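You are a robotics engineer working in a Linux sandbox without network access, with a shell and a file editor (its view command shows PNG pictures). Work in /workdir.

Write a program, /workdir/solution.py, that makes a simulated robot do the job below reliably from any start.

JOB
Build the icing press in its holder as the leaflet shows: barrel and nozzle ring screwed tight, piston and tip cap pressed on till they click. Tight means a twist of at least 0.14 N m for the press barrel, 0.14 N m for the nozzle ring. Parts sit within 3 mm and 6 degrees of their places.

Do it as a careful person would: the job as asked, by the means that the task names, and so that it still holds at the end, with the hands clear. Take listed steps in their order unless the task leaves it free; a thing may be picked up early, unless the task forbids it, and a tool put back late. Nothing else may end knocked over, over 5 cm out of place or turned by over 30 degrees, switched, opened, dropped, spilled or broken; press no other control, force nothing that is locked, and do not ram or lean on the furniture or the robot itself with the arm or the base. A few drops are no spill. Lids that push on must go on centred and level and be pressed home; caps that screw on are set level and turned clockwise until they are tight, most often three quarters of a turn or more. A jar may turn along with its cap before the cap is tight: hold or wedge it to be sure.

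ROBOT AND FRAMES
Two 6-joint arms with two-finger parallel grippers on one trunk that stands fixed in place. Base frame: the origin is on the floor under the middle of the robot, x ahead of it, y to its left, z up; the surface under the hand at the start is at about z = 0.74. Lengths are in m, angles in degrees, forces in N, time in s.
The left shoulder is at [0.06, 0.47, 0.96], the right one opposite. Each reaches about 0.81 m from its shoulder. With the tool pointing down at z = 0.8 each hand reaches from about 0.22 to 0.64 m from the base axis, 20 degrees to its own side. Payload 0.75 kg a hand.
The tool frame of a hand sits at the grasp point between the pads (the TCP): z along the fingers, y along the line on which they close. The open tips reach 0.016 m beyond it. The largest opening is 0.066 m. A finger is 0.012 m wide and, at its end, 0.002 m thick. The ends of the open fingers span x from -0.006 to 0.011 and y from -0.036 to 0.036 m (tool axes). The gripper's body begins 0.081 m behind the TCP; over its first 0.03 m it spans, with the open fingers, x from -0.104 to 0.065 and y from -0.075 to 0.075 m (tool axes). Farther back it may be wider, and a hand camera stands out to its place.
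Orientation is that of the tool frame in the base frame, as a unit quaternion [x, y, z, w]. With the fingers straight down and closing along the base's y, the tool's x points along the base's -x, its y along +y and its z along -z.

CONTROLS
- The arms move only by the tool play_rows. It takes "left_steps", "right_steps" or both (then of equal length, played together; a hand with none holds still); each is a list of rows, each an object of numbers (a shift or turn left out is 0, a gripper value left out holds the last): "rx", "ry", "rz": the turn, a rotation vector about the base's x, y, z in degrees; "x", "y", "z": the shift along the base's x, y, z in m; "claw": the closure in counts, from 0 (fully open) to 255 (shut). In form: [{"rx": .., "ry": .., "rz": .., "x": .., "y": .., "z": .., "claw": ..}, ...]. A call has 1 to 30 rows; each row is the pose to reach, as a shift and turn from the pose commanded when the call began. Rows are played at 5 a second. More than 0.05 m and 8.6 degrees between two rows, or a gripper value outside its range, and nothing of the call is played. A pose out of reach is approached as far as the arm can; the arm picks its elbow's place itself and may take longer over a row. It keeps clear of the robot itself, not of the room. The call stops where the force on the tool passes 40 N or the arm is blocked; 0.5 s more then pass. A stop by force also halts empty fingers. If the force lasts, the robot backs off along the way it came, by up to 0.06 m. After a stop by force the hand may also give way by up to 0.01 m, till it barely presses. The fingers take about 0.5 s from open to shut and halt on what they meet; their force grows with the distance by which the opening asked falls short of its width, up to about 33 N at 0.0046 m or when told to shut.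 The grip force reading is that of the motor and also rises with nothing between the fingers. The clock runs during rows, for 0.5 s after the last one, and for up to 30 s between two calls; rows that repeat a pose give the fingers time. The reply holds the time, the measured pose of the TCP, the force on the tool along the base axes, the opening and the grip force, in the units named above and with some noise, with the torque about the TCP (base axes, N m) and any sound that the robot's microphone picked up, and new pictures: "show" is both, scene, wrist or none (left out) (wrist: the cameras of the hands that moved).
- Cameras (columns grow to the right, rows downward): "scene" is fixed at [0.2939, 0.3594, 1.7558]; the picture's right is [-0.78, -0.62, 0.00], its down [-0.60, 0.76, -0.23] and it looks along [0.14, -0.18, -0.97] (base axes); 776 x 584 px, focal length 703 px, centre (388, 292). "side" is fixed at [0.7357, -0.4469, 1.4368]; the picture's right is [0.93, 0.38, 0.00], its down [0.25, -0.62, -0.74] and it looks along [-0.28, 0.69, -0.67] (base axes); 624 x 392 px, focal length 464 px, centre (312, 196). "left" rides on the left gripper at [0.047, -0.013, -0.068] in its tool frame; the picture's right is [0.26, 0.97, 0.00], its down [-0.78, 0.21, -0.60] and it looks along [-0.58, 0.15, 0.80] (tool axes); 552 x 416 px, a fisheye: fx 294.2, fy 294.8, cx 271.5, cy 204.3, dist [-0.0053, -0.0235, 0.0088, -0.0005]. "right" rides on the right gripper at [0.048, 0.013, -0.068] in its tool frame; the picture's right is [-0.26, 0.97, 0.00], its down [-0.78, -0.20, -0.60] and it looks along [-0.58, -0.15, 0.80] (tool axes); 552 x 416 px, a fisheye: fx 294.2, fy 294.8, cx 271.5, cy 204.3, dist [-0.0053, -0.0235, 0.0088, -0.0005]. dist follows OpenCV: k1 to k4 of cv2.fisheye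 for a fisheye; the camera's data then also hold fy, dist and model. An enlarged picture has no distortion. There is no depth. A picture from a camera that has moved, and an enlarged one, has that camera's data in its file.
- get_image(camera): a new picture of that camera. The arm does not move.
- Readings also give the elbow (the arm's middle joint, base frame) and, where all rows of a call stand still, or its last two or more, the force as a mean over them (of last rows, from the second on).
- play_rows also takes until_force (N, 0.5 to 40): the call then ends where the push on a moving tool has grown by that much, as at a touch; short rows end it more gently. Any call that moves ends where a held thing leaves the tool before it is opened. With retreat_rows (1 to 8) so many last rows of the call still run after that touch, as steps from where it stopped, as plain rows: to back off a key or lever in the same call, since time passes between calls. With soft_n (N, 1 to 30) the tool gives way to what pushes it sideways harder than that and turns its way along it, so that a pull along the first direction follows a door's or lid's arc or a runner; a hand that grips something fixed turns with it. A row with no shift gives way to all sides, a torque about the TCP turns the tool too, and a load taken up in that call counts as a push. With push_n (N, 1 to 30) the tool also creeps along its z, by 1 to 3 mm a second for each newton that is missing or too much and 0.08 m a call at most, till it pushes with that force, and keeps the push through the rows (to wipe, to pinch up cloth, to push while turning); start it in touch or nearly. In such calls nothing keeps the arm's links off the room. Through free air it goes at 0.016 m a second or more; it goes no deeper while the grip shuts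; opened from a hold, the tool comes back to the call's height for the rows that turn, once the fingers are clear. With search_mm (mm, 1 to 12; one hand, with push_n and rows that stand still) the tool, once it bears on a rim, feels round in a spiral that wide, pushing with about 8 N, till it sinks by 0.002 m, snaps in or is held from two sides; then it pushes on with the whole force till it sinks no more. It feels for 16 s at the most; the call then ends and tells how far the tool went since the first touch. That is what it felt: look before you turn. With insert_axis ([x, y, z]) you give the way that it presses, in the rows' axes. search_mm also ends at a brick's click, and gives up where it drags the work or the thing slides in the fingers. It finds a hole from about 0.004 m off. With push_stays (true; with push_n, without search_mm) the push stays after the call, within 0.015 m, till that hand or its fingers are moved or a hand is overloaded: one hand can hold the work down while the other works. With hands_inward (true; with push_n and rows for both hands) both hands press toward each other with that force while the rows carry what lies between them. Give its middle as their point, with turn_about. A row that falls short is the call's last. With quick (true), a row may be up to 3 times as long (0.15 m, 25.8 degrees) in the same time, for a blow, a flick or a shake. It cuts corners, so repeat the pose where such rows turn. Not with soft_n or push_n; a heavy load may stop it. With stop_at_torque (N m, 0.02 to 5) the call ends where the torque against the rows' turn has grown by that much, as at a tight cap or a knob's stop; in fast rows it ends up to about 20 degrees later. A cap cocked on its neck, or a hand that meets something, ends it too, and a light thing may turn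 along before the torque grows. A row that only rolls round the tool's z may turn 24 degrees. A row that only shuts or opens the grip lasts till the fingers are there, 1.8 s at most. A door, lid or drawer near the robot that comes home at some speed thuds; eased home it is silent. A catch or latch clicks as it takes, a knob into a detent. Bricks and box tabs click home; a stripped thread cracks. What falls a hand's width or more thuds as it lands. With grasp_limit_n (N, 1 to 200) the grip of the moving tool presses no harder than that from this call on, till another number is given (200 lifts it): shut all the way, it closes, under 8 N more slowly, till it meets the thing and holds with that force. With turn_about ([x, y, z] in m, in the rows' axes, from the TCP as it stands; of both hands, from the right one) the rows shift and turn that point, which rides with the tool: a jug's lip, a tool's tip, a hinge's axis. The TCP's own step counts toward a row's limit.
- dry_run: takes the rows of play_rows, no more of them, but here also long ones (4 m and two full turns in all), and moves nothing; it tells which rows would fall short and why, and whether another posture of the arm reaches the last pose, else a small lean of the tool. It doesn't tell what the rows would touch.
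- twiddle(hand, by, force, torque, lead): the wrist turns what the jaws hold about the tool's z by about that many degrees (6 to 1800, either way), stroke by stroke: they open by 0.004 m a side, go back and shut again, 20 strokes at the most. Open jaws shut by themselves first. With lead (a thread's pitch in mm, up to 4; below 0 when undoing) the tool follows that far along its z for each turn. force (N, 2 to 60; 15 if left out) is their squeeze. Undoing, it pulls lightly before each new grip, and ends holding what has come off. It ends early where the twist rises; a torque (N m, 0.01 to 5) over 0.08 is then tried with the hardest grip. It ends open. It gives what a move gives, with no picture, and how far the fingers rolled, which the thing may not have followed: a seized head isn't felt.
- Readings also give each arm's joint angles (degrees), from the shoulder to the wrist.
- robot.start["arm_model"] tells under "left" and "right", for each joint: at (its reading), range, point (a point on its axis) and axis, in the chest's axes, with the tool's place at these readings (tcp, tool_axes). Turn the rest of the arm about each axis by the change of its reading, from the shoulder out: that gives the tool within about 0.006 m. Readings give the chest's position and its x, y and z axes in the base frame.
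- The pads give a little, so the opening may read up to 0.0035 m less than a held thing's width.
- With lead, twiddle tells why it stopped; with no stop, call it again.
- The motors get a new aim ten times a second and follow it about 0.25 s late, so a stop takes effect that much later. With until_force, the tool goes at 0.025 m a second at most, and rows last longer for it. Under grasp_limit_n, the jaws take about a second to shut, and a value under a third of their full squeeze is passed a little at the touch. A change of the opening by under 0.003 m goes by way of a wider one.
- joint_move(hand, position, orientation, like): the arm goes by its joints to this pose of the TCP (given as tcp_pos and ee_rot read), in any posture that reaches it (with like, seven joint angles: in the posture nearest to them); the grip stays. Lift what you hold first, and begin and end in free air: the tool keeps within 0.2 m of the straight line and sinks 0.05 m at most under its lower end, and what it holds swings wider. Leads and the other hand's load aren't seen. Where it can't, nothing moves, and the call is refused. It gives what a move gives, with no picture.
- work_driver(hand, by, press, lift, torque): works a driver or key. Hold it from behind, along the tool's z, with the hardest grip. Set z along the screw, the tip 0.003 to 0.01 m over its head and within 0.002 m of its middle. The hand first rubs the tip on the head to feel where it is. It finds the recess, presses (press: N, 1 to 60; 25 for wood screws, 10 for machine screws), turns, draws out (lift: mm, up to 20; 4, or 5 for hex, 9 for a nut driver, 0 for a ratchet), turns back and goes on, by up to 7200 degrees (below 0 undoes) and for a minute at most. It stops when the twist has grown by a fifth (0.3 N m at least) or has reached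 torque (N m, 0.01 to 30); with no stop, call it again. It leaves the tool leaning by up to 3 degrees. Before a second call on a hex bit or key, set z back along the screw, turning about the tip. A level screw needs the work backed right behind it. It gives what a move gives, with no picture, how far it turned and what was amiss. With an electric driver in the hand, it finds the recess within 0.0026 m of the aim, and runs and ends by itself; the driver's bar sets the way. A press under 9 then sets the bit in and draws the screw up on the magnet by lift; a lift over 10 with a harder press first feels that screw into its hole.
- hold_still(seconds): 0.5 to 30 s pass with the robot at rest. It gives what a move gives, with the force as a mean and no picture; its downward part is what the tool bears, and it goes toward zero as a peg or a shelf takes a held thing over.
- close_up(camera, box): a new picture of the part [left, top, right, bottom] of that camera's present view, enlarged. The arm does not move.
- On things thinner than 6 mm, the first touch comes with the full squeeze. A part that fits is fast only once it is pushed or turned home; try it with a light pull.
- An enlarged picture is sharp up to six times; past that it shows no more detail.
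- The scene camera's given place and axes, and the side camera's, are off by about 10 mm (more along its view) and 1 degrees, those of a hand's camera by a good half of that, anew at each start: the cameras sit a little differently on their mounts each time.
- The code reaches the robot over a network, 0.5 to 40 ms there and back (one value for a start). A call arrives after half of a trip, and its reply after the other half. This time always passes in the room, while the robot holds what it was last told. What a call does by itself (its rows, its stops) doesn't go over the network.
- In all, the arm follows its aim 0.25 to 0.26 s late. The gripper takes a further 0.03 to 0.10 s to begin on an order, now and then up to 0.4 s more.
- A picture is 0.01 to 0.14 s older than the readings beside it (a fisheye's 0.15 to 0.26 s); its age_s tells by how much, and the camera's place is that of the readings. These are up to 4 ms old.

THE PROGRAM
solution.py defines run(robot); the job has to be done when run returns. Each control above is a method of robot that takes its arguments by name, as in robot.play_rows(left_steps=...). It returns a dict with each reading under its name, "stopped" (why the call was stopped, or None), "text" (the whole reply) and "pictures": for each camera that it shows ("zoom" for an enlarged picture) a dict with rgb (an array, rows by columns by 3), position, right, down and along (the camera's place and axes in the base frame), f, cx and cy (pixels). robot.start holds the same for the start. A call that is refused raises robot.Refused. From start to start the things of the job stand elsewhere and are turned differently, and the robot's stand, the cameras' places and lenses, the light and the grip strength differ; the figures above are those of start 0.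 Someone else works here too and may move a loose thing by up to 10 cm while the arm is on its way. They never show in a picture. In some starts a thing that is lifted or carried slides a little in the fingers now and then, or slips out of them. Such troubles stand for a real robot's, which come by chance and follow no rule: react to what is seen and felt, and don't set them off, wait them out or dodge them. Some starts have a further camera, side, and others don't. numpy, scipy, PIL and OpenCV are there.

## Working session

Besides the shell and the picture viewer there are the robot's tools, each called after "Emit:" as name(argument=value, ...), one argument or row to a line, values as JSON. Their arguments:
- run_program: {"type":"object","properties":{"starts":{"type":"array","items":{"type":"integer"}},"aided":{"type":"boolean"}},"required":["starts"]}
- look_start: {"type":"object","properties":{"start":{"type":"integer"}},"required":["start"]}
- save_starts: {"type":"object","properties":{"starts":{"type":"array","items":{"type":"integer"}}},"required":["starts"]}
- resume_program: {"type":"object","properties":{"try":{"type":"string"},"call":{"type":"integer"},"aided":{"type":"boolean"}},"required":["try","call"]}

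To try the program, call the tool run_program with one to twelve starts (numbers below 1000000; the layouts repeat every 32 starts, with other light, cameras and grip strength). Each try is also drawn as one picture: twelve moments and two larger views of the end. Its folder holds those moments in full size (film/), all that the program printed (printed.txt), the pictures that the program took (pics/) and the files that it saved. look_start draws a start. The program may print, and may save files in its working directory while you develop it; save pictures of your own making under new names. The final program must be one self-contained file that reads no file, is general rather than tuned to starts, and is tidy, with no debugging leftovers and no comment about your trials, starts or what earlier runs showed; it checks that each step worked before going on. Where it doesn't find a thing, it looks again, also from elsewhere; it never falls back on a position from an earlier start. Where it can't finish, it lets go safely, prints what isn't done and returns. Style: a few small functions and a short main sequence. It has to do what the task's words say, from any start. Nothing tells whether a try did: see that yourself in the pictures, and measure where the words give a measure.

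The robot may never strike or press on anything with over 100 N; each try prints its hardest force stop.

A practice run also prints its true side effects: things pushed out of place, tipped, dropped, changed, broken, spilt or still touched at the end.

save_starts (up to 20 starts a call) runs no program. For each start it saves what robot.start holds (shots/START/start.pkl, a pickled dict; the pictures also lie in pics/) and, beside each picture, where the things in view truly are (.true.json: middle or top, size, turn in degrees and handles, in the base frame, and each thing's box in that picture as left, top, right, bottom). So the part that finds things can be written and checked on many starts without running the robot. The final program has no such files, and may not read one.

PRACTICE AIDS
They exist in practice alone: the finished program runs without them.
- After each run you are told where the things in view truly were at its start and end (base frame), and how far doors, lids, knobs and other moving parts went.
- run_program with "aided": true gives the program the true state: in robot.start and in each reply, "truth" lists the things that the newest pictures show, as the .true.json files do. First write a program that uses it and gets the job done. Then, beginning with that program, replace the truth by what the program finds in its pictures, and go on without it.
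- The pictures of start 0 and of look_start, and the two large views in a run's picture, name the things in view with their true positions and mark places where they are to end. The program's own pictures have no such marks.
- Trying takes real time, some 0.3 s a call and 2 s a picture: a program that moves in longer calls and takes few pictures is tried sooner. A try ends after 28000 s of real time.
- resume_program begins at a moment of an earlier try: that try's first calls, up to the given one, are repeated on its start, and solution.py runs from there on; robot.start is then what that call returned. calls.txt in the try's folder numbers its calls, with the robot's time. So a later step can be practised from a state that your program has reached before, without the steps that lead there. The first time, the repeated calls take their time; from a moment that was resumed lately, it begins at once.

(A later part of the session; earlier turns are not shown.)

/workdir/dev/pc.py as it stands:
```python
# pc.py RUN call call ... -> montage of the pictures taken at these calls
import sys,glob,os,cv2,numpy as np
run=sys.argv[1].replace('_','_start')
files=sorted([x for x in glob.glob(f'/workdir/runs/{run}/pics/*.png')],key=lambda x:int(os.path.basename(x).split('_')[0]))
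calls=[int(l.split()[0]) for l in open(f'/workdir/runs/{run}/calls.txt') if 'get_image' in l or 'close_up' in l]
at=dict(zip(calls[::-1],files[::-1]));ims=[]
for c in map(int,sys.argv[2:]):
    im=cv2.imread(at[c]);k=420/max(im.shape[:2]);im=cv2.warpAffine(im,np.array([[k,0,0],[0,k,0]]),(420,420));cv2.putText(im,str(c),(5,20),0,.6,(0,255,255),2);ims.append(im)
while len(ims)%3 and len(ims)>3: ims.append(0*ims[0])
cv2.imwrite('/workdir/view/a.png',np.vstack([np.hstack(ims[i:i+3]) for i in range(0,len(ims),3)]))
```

Emit:
run_program(
  starts=[311,280,281,282,283,284,285,286,287,288],
)

```text
start 311: the program ran to its end; ended at 1748 s after 1270 calls; force stops 2, the hardest at 51 N; side effects: none; picture: runs/050_start311/film.png
truly, at the start (base frame, m): press holder middle [0.582, 0.105, 0.774], turned -89.0 degrees; plunger middle [0.586, 0.241, 0.789], turned 132.0 degrees; winged press head middle [0.446, -0.197, 0.75], turned -65.0 degrees; piston seal middle [0.257, -0.018, 0.744], turned -89.0 degrees; star nozzle middle [0.502, -0.033, 0.76], turned -62.0 degrees; piston middle [0.286, 0.123, 0.75], turned 171.0 degrees; press barrel middle [0.464, 0.064, 0.793], turned 38.0 degrees; nozzle ring middle [0.455, 0.199, 0.749], turned 19.0 degrees; tip cap middle [0.366, 0.083, 0.75], turned -127.0 degrees
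truly, at the end (base frame, m): press holder middle [0.583, 0.105, 0.774], turned -91.0 degrees; plunger middle [0.464, 0.194, 0.789], turned 169.0 degrees; winged press head middle [0.464, 0.194, 0.769], turned -14.0 degrees; piston seal middle [0.464, 0.194, 0.842], turned 48.0 degrees; star nozzle middle [0.463, 0.194, 0.891], turned -37.0 degrees; piston middle [0.464, 0.194, 0.839], turned 22.0 degrees; press barrel middle [0.464, 0.194, 0.822], turned 48.0 degrees; nozzle ring middle [0.464, 0.194, 0.874], turned -2.0 degrees; tip cap middle [0.366, 0.083, 0.75], turned -127.0 degrees; lid middle [0.58, 0.61, 0.828], turned -90.0 degrees; biscuit tin middle [0.58, 0.61, 0.782], turned -90.0 degrees; cake tin middle [0.57, -0.41, 0.777], turned -90.0 degrees
plunger: fitted
head: fitted
piston: fitted
seal: fitted
barrel: fitted
nozzle: fitted
the holder is not where it should be; trying again
the ring is not where it should be; trying again
the ring is not where it should be; trying again
the ring is not where it should be; trying again
the ring is not where it should be; trying again
left arm: stopped in row 18 (left hand): the force on the tool passed its limit at 51 N (the readings are from after the stop); the commanded pose is now the measured one; trying again
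the ring is not where it should be; trying again
the ring is not where it should be; trying again
the ring is not where it should be; trying again
the ring is not where it should be; trying again
the ring could not be fitted; not done: ring, cap, final check

start 280: the program ran to its end; ended at 1201 s after 1063 calls; force stops 0; side effects: none; picture: runs/050_start280/film.png
truly, at the start (base frame, m): press holder middle [0.452, 0.1, 0.774], turned -128.0 degrees; plunger middle [0.436, 0.337, 0.789], turned 94.0 degrees; winged press head middle [0.458, -0.152, 0.75], turned 145.0 degrees; piston seal middle [0.571, -0.185, 0.744], turned -36.0 degrees; star nozzle middle [0.475, -0.265, 0.76], turned -7.0 degrees; piston middle [0.498, 0.269, 0.75], turned 104.0 degrees; press barrel middle [0.599, 0.278, 0.793], turned 81.0 degrees; nozzle ring middle [0.31, 0.285, 0.749], turned 7.0 degrees; tip cap middle [0.599, 0.096, 0.75], turned -127.0 degrees
truly, at the end (base frame, m): press holder middle [0.452, 0.1, 0.774], turned -128.0 degrees; plunger middle [0.451, 0.099, 0.813], turned 68.0 degrees; winged press head middle [0.452, 0.099, 0.806], turned -129.0 degrees; piston seal middle [0.452, 0.099, 0.866], turned 32.0 degrees; star nozzle middle [0.451, 0.098, 0.928], turned 104.0 degrees; piston middle [0.451, 0.099, 0.863], turned 11.0 degrees; press barrel middle [0.452, 0.099, 0.859], turned 83.0 degrees; nozzle ring middle [0.452, 0.099, 0.906], turned 167.0 degrees; tip cap middle [0.451, 0.098, 0.943], turned -152.0 degrees; lid middle [0.58, 0.61, 0.828], turned -90.0 degrees; biscuit tin middle [0.58, 0.61, 0.782], turned -90.0 degrees; cake tin middle [0.57, -0.41, 0.777], turned -90.0 degrees
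plunger: fitted
head: fitted
piston: fitted
seal: fitted
barrel: fitted
nozzle: fitted
ring: fitted
cap: fitted
the press is built

start 281: the program ran to its end; ended at 1063 s after 997 calls; force stops 0; side effects: none; picture: runs/050_start281/film.png
truly, at the start (base frame, m): press holder middle [0.493, 0.426, 0.774], turned -152.0 degrees; plunger middle [0.286, 0.049, 0.789], turned -120.0 degrees; winged press head middle [0.432, 0.003, 0.75], turned -16.0 degrees; piston seal middle [0.545, 0.07, 0.744], turned 142.0 degrees; star nozzle middle [0.504, -0.091, 0.76], turned 19.0 degrees; piston middle [0.447, 0.11, 0.75], turned 133.0 degrees; press barrel middle [0.391, 0.256, 0.793], turned 151.0 degrees; nozzle ring middle [0.528, 0.234, 0.749], turned 56.0 degrees; tip cap middle [0.362, 0.185, 0.75], turned -85.0 degrees; lid middle [0.58, 0.66, 0.828], turned -90.0 degrees; biscuit tin middle [0.58, 0.66, 0.782], turned -90.0 degrees
truly, at the end (base frame, m): press holder middle [0.493, 0.427, 0.774], turned -152.0 degrees; plunger middle [0.493, 0.427, 0.813], turned -92.0 degrees; winged press head middle [0.493, 0.427, 0.806], turned -153.0 degrees; piston seal middle [0.493, 0.427, 0.866], turned 66.0 degrees; star nozzle middle [0.493, 0.427, 0.928], turned 149.0 degrees; piston middle [0.493, 0.427, 0.863], turned -165.0 degrees; press barrel middle [0.493, 0.427, 0.859], turned 174.0 degrees; nozzle ring middle [0.493, 0.427, 0.906], turned 92.0 degrees; tip cap middle [0.493, 0.427, 0.943], turned -23.0 degrees; lid middle [0.58, 0.66, 0.828], turned -90.0 degrees; biscuit tin middle [0.58, 0.66, 0.782], turned -90.0 degrees; cake tin middle [0.57, -0.36, 0.777], turned -90.0 degrees
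plunger: fitted
head: fitted
left arm: stopped in row 11 (left hand): the held thing left the tool; the commanded pose is now the measured one; trying again
piston: fitted
seal: fitted
barrel: fitted
nozzle: fitted
ring: fitted
cap: fitted
the press is built

start 282: the program ran to its end; ended at 1663 s after 1382 calls; force stops 0; side effects: none; picture: runs/050_start282/film.png
truly, at the start (base frame, m): press holder middle [0.528, 0.051, 0.774], turned -139.0 degrees; plunger middle [0.538, -0.095, 0.789], turned -60.0 degrees; winged press head middle [0.383, -0.185, 0.75], turned 45.0 degrees; piston seal middle [0.395, -0.349, 0.744], turned 163.0 degrees; star nozzle middle [0.531, -0.258, 0.76], turned 99.0 degrees; piston middle [0.318, -0.001, 0.75], turned 128.0 degrees; press barrel middle [0.535, 0.274, 0.793], turned -35.0 degrees; nozzle ring middle [0.417, 0.251, 0.749], turned -99.0 degrees; tip cap middle [0.477, -0.215, 0.75], turned -90.0 degrees; cake tin middle [0.57, -0.51, 0.777], turned -90.0 degrees
truly, at the end (base frame, m): press holder middle [0.528, 0.051, 0.774], turned -140.0 degrees; plunger middle [0.527, 0.051, 0.813], turned -17.0 degrees; winged press head middle [0.527, 0.051, 0.806], turned -140.0 degrees; piston seal middle [0.527, 0.051, 0.866], turned -60.0 degrees; star nozzle middle [0.527, 0.051, 0.928], turned 38.0 degrees; piston middle [0.527, 0.051, 0.863], turned -145.0 degrees; press barrel middle [0.527, 0.051, 0.859], turned 29.0 degrees; nozzle ring middle [0.527, 0.051, 0.906], turned 6.0 degrees; tip cap middle [0.527, 0.051, 0.943], turned -11.0 degrees; lid middle [0.58, 0.51, 0.828], turned -90.0 degrees; cake tin middle [0.57, -0.51, 0.777], turned -90.0 degrees; biscuit tin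 middle [0.58, 0.51, 0.782], turned -90.0 degrees
plunger: fitted
head: fitted
piston: fitted
seal: fitted
barrel: fitted
nozzle: fitted
ring: fitted
cap: fitted
the press is built

start 283: the program ran to its end; ended at 1084 s after 986 calls; force stops 0; side effects: none; picture: runs/050_start283/film.png
truly, at the start (base frame, m): press holder middle [0.418, 0.158, 0.774], turned 32.0 degrees; plunger middle [0.567, 0.082, 0.789], turned -151.0 degrees; winged press head middle [0.504, -0.034, 0.75], turned -51.0 degrees; piston seal middle [0.531, -0.203, 0.744], turned 22.0 degrees; star nozzle middle [0.291, 0.007, 0.76], turned 44.0 degrees; piston middle [0.363, 0.292, 0.75], turned 63.0 degrees; press barrel middle [0.6, 0.28, 0.793], turned 120.0 degrees; nozzle ring middle [0.324, 0.375, 0.749], turned 95.0 degrees; tip cap middle [0.349, -0.029, 0.75], turned -135.0 degrees
truly, at the end (base frame, m): press holder middle [0.418, 0.158, 0.774], turned 32.0 degrees; plunger middle [0.418, 0.158, 0.813], turned -58.0 degrees; winged press head middle [0.418, 0.158, 0.806], turned -149.0 degrees; piston seal middle [0.418, 0.158, 0.866], turned 93.0 degrees; star nozzle middle [0.418, 0.158, 0.928], turned 42.0 degrees; piston middle [0.418, 0.158, 0.863], turned -21.0 degrees; press barrel middle [0.418, 0.158, 0.859], turned 9.0 degrees; nozzle ring middle [0.418, 0.158, 0.906], turned -51.0 degrees; tip cap middle [0.418, 0.158, 0.943], turned -82.0 degrees; lid middle [0.63, 0.61, 0.828], turned -90.0 degrees; cake tin middle [0.62, -0.41, 0.777], turned -90.0 degrees; biscuit tin middle [0.63, 0.61, 0.782], turned -90.0 degrees
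plunger: fitted
head: fitted
piston: fitted
seal: fitted
barrel: fitted
nozzle: fitted
ring: fitted
cap: fitted
the press is built

start 284: the program ran to its end; ended at 1167 s after 1095 calls; force stops 0; side effects: none; picture: runs/050_start284/film.png
truly, at the start (base frame, m): press holder middle [0.521, 0.17, 0.774], turned -106.0 degrees; plunger middle [0.504, 0.432, 0.789], turned 81.0 degrees; winged press head middle [0.444, -0.052, 0.75], turned -102.0 degrees; piston seal middle [0.395, 0.261, 0.744], turned -149.0 degrees; star nozzle middle [0.422, 0.355, 0.76], turned -111.0 degrees; piston middle [0.366, 0.555, 0.75], turned -83.0 degrees; press barrel middle [0.327, 0.346, 0.793], turned 143.0 degrees; nozzle ring middle [0.529, 0.349, 0.749], turned 130.0 degrees; tip cap middle [0.33, 0.058, 0.75], turned -146.0 degrees; lid middle [0.58, 0.71, 0.828], turned -90.0 degrees; cake tin middle [0.57, -0.31, 0.777], turned -90.0 degrees; biscuit tin middle [0.58, 0.71, 0.782], turned -90.0 degrees; press leaflet middle [0.774, 0.215, 0.873], turned -106.0 degrees
truly, at the end (base frame, m): press holder middle [0.521, 0.17, 0.774], turned -106.0 degrees; plunger middle [0.521, 0.169, 0.813], turned 55.0 degrees; winged press head middle [0.521, 0.169, 0.806], turned -106.0 degrees; piston seal middle [0.521, 0.169, 0.866], turned 88.0 degrees; star nozzle middle [0.521, 0.169, 0.928], turned 71.0 degrees; piston middle [0.521, 0.169, 0.863], turned 10.0 degrees; press barrel middle [0.521, 0.169, 0.859], turned -8.0 degrees; nozzle ring middle [0.521, 0.169, 0.906], turned -102.0 degrees; tip cap middle [0.521, 0.169, 0.943], turned 132.0 degrees; lid middle [0.58, 0.71, 0.828], turned -90.0 degrees
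plunger: fitted
head: fitted
piston: fitted
the seal is not where it should be; trying again
seal: fitted
barrel: fitted
nozzle: fitted
ring: fitted
cap: fitted
the press is built

start 285: the program ran to its end; ended at 1265 s after 1058 calls; force stops 0; side effects: none; picture: runs/050_start285/film.png
truly, at the start (base frame, m): press holder middle [0.369, 0.099, 0.774], turned 24.0 degrees; plunger middle [0.502, 0.426, 0.789], turned -15.0 degrees; winged press head middle [0.663, -0.166, 0.75], turned 69.0 degrees; piston seal middle [0.453, -0.117, 0.744], turned -120.0 degrees; star nozzle middle [0.424, -0.045, 0.76], turned -127.0 degrees; piston middle [0.332, 0.304, 0.75], turned -51.0 degrees; press barrel middle [0.588, 0.147, 0.793], turned 12.0 degrees; nozzle ring middle [0.552, 0.302, 0.749], turned 28.0 degrees; tip cap middle [0.526, -0.235, 0.75], turned 95.0 degrees; cake tin middle [0.57, -0.41, 0.777], turned -90.0 degrees
truly, at the end (base frame, m): press holder middle [0.369, 0.099, 0.774], turned 24.0 degrees; plunger middle [0.369, 0.099, 0.813], turned -68.0 degrees; winged press head middle [0.37, 0.1, 0.806], turned 23.0 degrees; piston seal middle [0.369, 0.1, 0.866], turned 176.0 degrees; star nozzle middle [0.37, 0.1, 0.928], turned -153.0 degrees; piston middle [0.369, 0.099, 0.863], turned -111.0 degrees; press barrel middle [0.37, 0.1, 0.859], turned 49.0 degrees; nozzle ring middle [0.37, 0.1, 0.906], turned 16.0 degrees; tip cap middle [0.37, 0.1, 0.943], turned -152.0 degrees; lid middle [0.58, 0.61, 0.828], turned -90.0 degrees; biscuit tin middle [0.58, 0.61, 0.782], turned -90.0 degrees; cake tin middle [0.57, -0.41, 0.777], turned -90.0 degrees
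plunger: fitted
head: fitted
piston: fitted
seal: fitted
barrel: fitted
nozzle: fitted
ring: fitted
cap: fitted
the press is built

start 286: the program ran to its end; ended at 1163 s after 1043 calls; force stops 0; side effects: none; picture: runs/050_start286/film.png
truly, at the start (base frame, m): press holder middle [0.411, 0.107, 0.774], turned 21.0 degrees; plunger middle [0.275, 0.33, 0.789], turned -63.0 degrees; winged press head middle [0.258, -0.076, 0.75], turned 91.0 degrees; piston seal middle [0.573, 0.092, 0.744], turned 106.0 degrees; star nozzle middle [0.458, -0.167, 0.76], turned 30.0 degrees; piston middle [0.36, 0.261, 0.75], turned -121.0 degrees; press barrel middle [0.479, 0.278, 0.793], turned 154.0 degrees; nozzle ring middle [0.465, 0.402, 0.749], turned -20.0 degrees; tip cap middle [0.539, 0.029, 0.75], turned 68.0 degrees; press leaflet middle [0.733, 0.127, 0.873], turned -89.0 degrees; lid middle [0.58, 0.61, 0.828], turned -90.0 degrees; biscuit tin middle [0.58, 0.61, 0.782], turned -90.0 degrees
truly, at the end (base frame, m): press holder middle [0.411, 0.107, 0.774], turned 21.0 degrees; plunger middle [0.411, 0.107, 0.813], turned -98.0 degrees; winged press head middle [0.412, 0.107, 0.806], turned -159.0 degrees; piston seal middle [0.411, 0.107, 0.866], turned 153.0 degrees; star nozzle middle [0.412, 0.106, 0.928], turned 89.0 degrees; piston middle [0.411, 0.107, 0.863], turned -119.0 degrees; press barrel middle [0.412, 0.107, 0.859], turned 140.0 degrees; nozzle ring middle [0.412, 0.107, 0.906], turned 164.0 degrees; tip cap middle [0.412, 0.106, 0.943], turned 67.0 degrees; lid middle [0.58, 0.61, 0.828], turned -90.0 degrees; cake tin middle [0.57, -0.41, 0.777], turned -90.0 degrees; biscuit tin middle [0.58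, 0.61, 0.782], turned -90.0 degrees
plunger: fitted
head: fitted
piston: fitted
seal: fitted
barrel: fitted
nozzle: fitted
ring: fitted
cap: fitted
the press is built

start 287: the program ran to its end; ended at 1581 s after 1490 calls; force stops 0; side effects: none; picture: runs/050_start287/film.png
truly, at the start (base frame, m): press holder middle [0.503, 0.081, 0.774], turned -89.0 degrees; plunger middle [0.468, 0.219, 0.789], turned 29.0 degrees; winged press head middle [0.335, 0.108, 0.75], turned -133.0 degrees; piston seal middle [0.602, 0.104, 0.744], turned 162.0 degrees; star nozzle middle [0.378, 0.005, 0.76], turned -123.0 degrees; piston middle [0.574, 0.249, 0.75], turned 18.0 degrees; press barrel middle [0.311, -0.072, 0.793], turned 118.0 degrees; nozzle ring middle [0.333, 0.325, 0.749], turned 152.0 degrees; tip cap middle [0.59, -0.154, 0.75], turned 127.0 degrees; cake tin middle [0.57, -0.46, 0.777], turned -90.0 degrees
truly, at the end (base frame, m): press holder middle [0.503, 0.082, 0.774], turned -90.0 degrees; plunger middle [0.503, 0.08, 0.813], turned 112.0 degrees; winged press head middle [0.503, 0.08, 0.806], turned 90.0 degrees; piston seal middle [0.503, 0.079, 0.867], turned 160.0 degrees; star nozzle middle [0.503, 0.079, 0.928], turned -158.0 degrees; piston middle [0.503, 0.079, 0.864], turned 52.0 degrees; press barrel middle [0.503, 0.08, 0.859], turned 160.0 degrees; nozzle ring middle [0.503, 0.08, 0.906], turned -19.0 degrees; tip cap middle [0.503, 0.079, 0.943], turned -5.0 degrees; lid middle [0.58, 0.56, 0.828], turned -90.0 degrees; cake tin middle [0.57, -0.46, 0.777], turned -90.0 degrees; biscuit tin middle [0.58, 0.56, 0.782], turned -90.0 degrees
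plunger: fitted
head: fitted
piston: fitted
seal: fitted
barrel: fitted
nozzle: fitted
ring: fitted
cap: fitted
the press is built

start 288: the program ran to its end; ended at 1149 s after 1032 calls; force stops 0; side effects: none; picture: runs/050_start288/film.png
truly, at the start (base frame, m): press holder middle [0.291, 0.214, 0.774], turned 74.0 degrees; plunger middle [0.439, 0.113, 0.789], turned 136.0 degrees; winged press head middle [0.571, 0.264, 0.75], turned 176.0 degrees; piston seal middle [0.448, 0.231, 0.744], turned -143.0 degrees; star nozzle middle [0.615, 0.056, 0.76], turned 154.0 degrees; piston middle [0.451, 0.306, 0.75], turned -63.0 degrees; press barrel middle [0.605, 0.133, 0.793], turned -177.0 degrees; nozzle ring middle [0.431, 0.415, 0.749], turned -131.0 degrees; tip cap middle [0.438, -0.139, 0.75], turned 109.0 degrees
truly, at the end (base frame, m): press holder middle [0.291, 0.214, 0.774], turned 74.0 degrees; plunger middle [0.291, 0.214, 0.813], turned 131.0 degrees; winged press head middle [0.291, 0.213, 0.806], turned 73.0 degrees; piston seal middle [0.291, 0.214, 0.866], turned -171.0 degrees; star nozzle middle [0.291, 0.213, 0.928], turned -154.0 degrees; piston middle [0.291, 0.214, 0.863], turned -113.0 degrees; press barrel middle [0.291, 0.213, 0.859], turned -12.0 degrees; nozzle ring middle [0.291, 0.213, 0.906], turned -132.0 degrees; tip cap middle [0.291, 0.213, 0.943], turned 99.0 degrees; lid middle [0.58, 0.71, 0.828], turned -90.0 degrees; biscuit tin middle [0.58, 0.71, 0.782], turned -90.0 degrees
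plunger: fitted
head: fitted
piston: fitted
seal: fitted
the barrel is not where it should be; trying again
barrel: fitted
nozzle: fitted
ring: fitted
cap: fitted
the press is built
```

View /workdir/runs/050_start311/film.png

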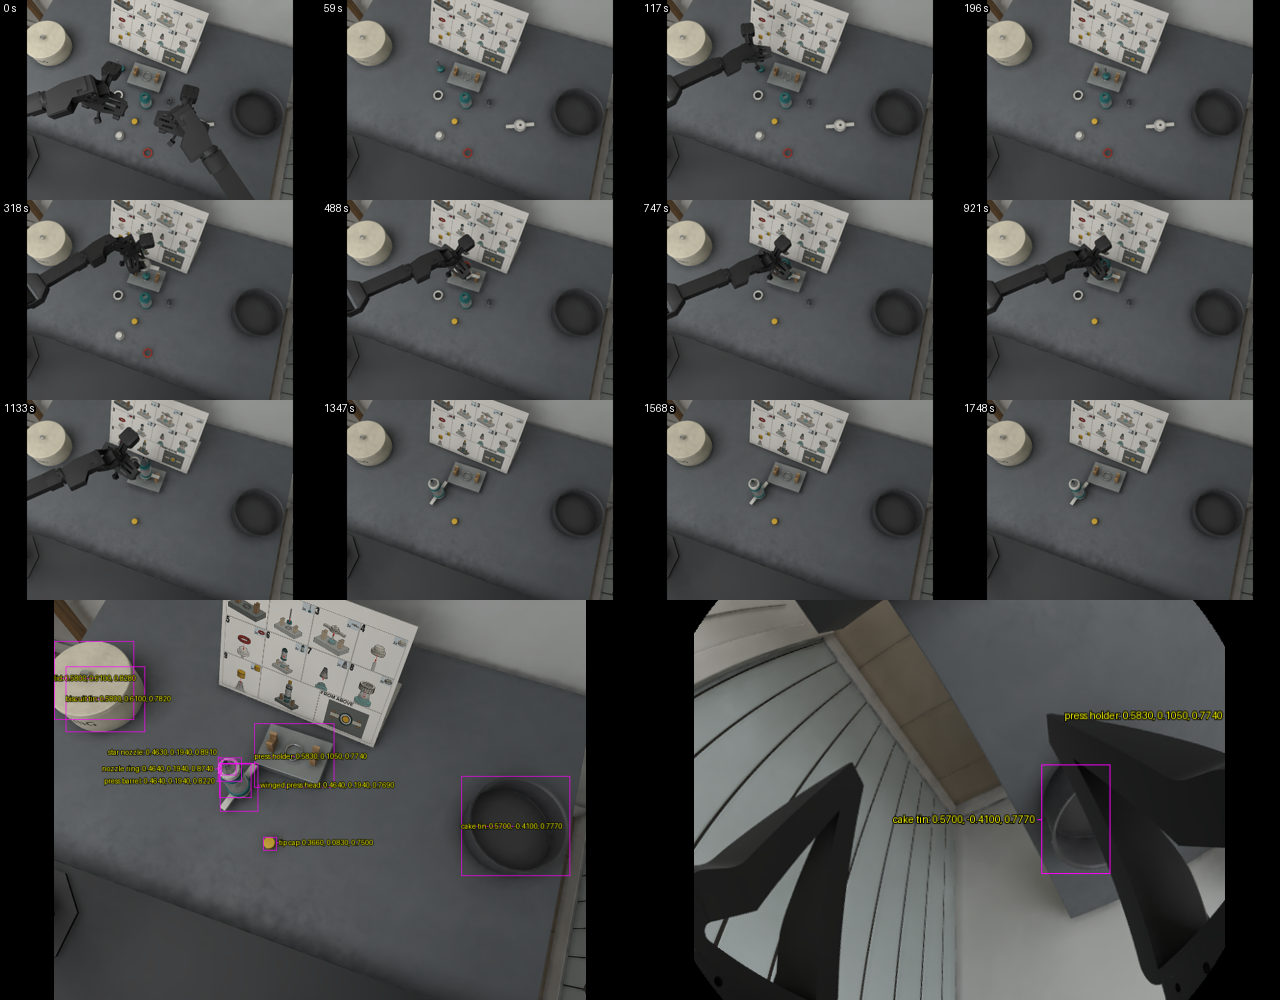

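View /workdir/runs/050_start287/film.png

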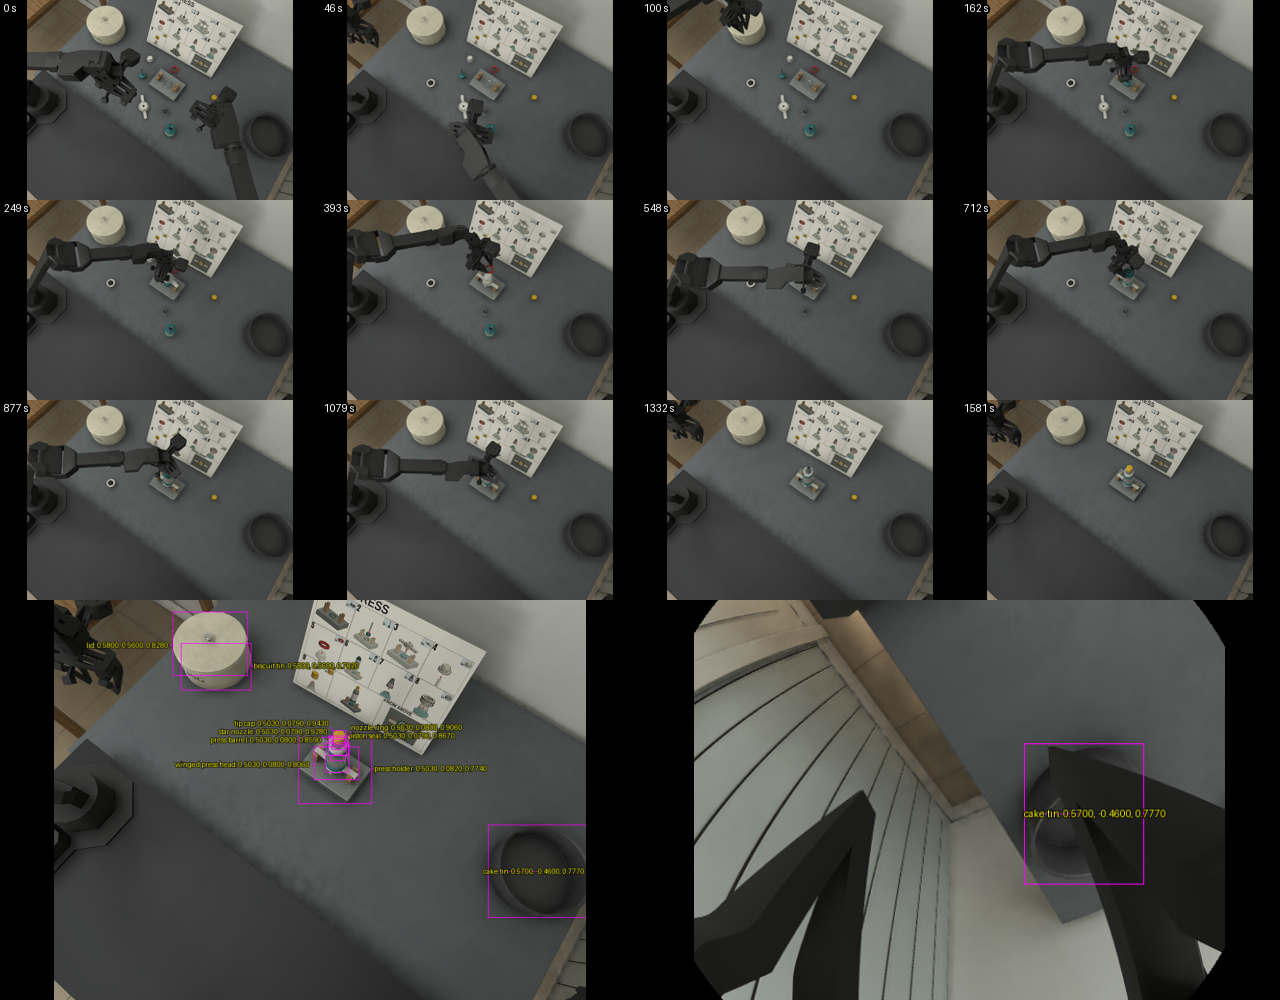

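```bash
cd /workdir && cmp solution.py runs/050_start311/solution.py && echo "solution.py is the tested file"; grep -n -E "open\(['\"]|pickle|truth|imwrite" solution.py; C=$(grep get_image runs/050_start311/calls.txt | awk '$1>800 && $1<1130 {printf "%s ",$1}'); grep get_image runs/050_start311/calls.txt | awk '$1>760 {printf "%s(%d) ",$1,$2}'
```

```text
solution.py is the tested file
766(930) 806(975) 819(986) 825(1000) 828(1002) 834(1011) 863(1033) 868(1045) 876(1053) 896(1069) 910(1080) 916(1099) 922(1107) 944(1123) 949(1134) 958(1142) 1002(1187) 1008(1193) 1012(1197) 1026(1230) 1040(1262) 1043(1264) 1053(1281) 1065(1320) 1068(1323) 1079(1347) 1088(1376) 1091(1378) 1102(1401) 1111(1428) 1114(1429) 1117(1431) 1128(1454) 1140(1491) 1143(1493) 1155(1521) 1166(1548) 1169(1551) 1179(1568) 1194(1606) 1197(1608) 1208(1631) 1218(1660) 1221(1663) 1231(1681) 1245(1713) 1248(1715) 1258(1732) 
```

```bash
cd /workdir && cmp solution.py runs/050_start311/solution.py && echo "solution.py is the tested file" && python dev/pc.py 050_311 958 1002 1008 1012 1026 1040
```

```text
solution.py is the tested file
```

View /workdir/view/a.png

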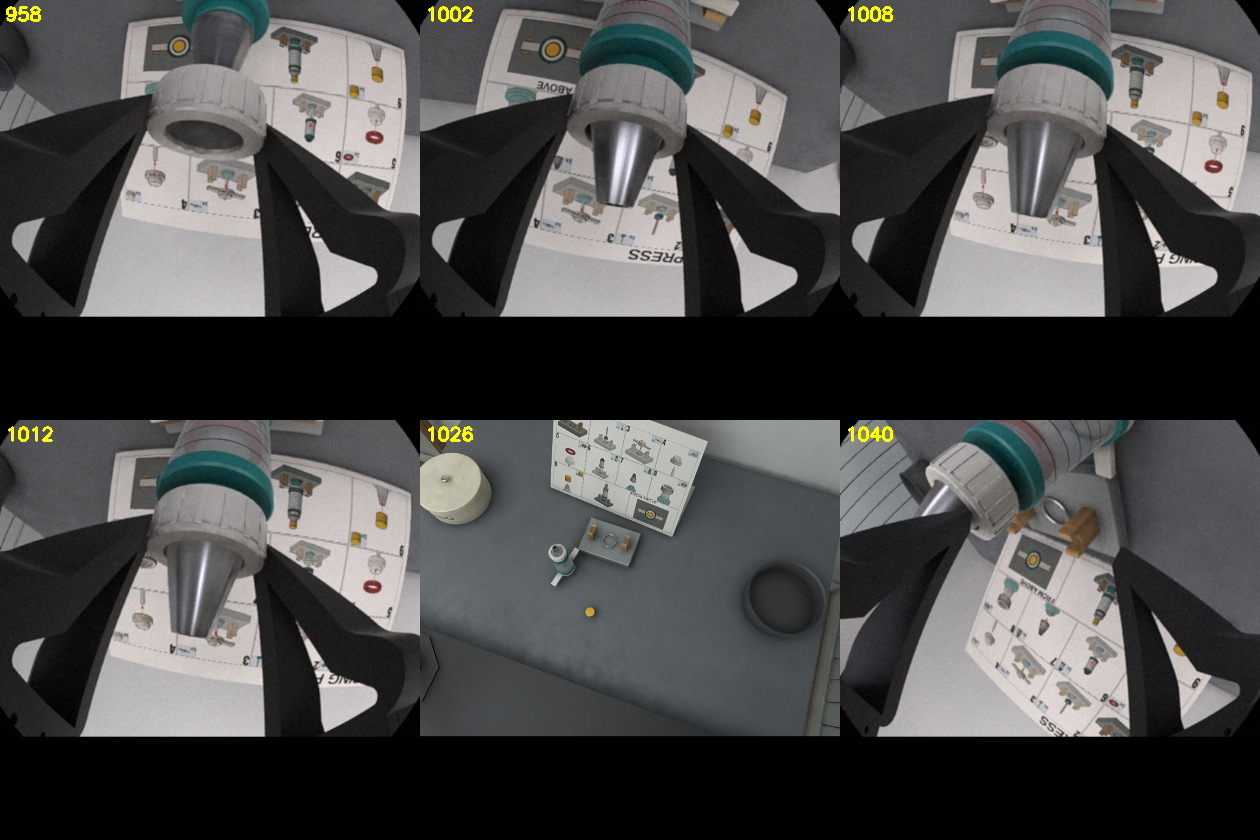

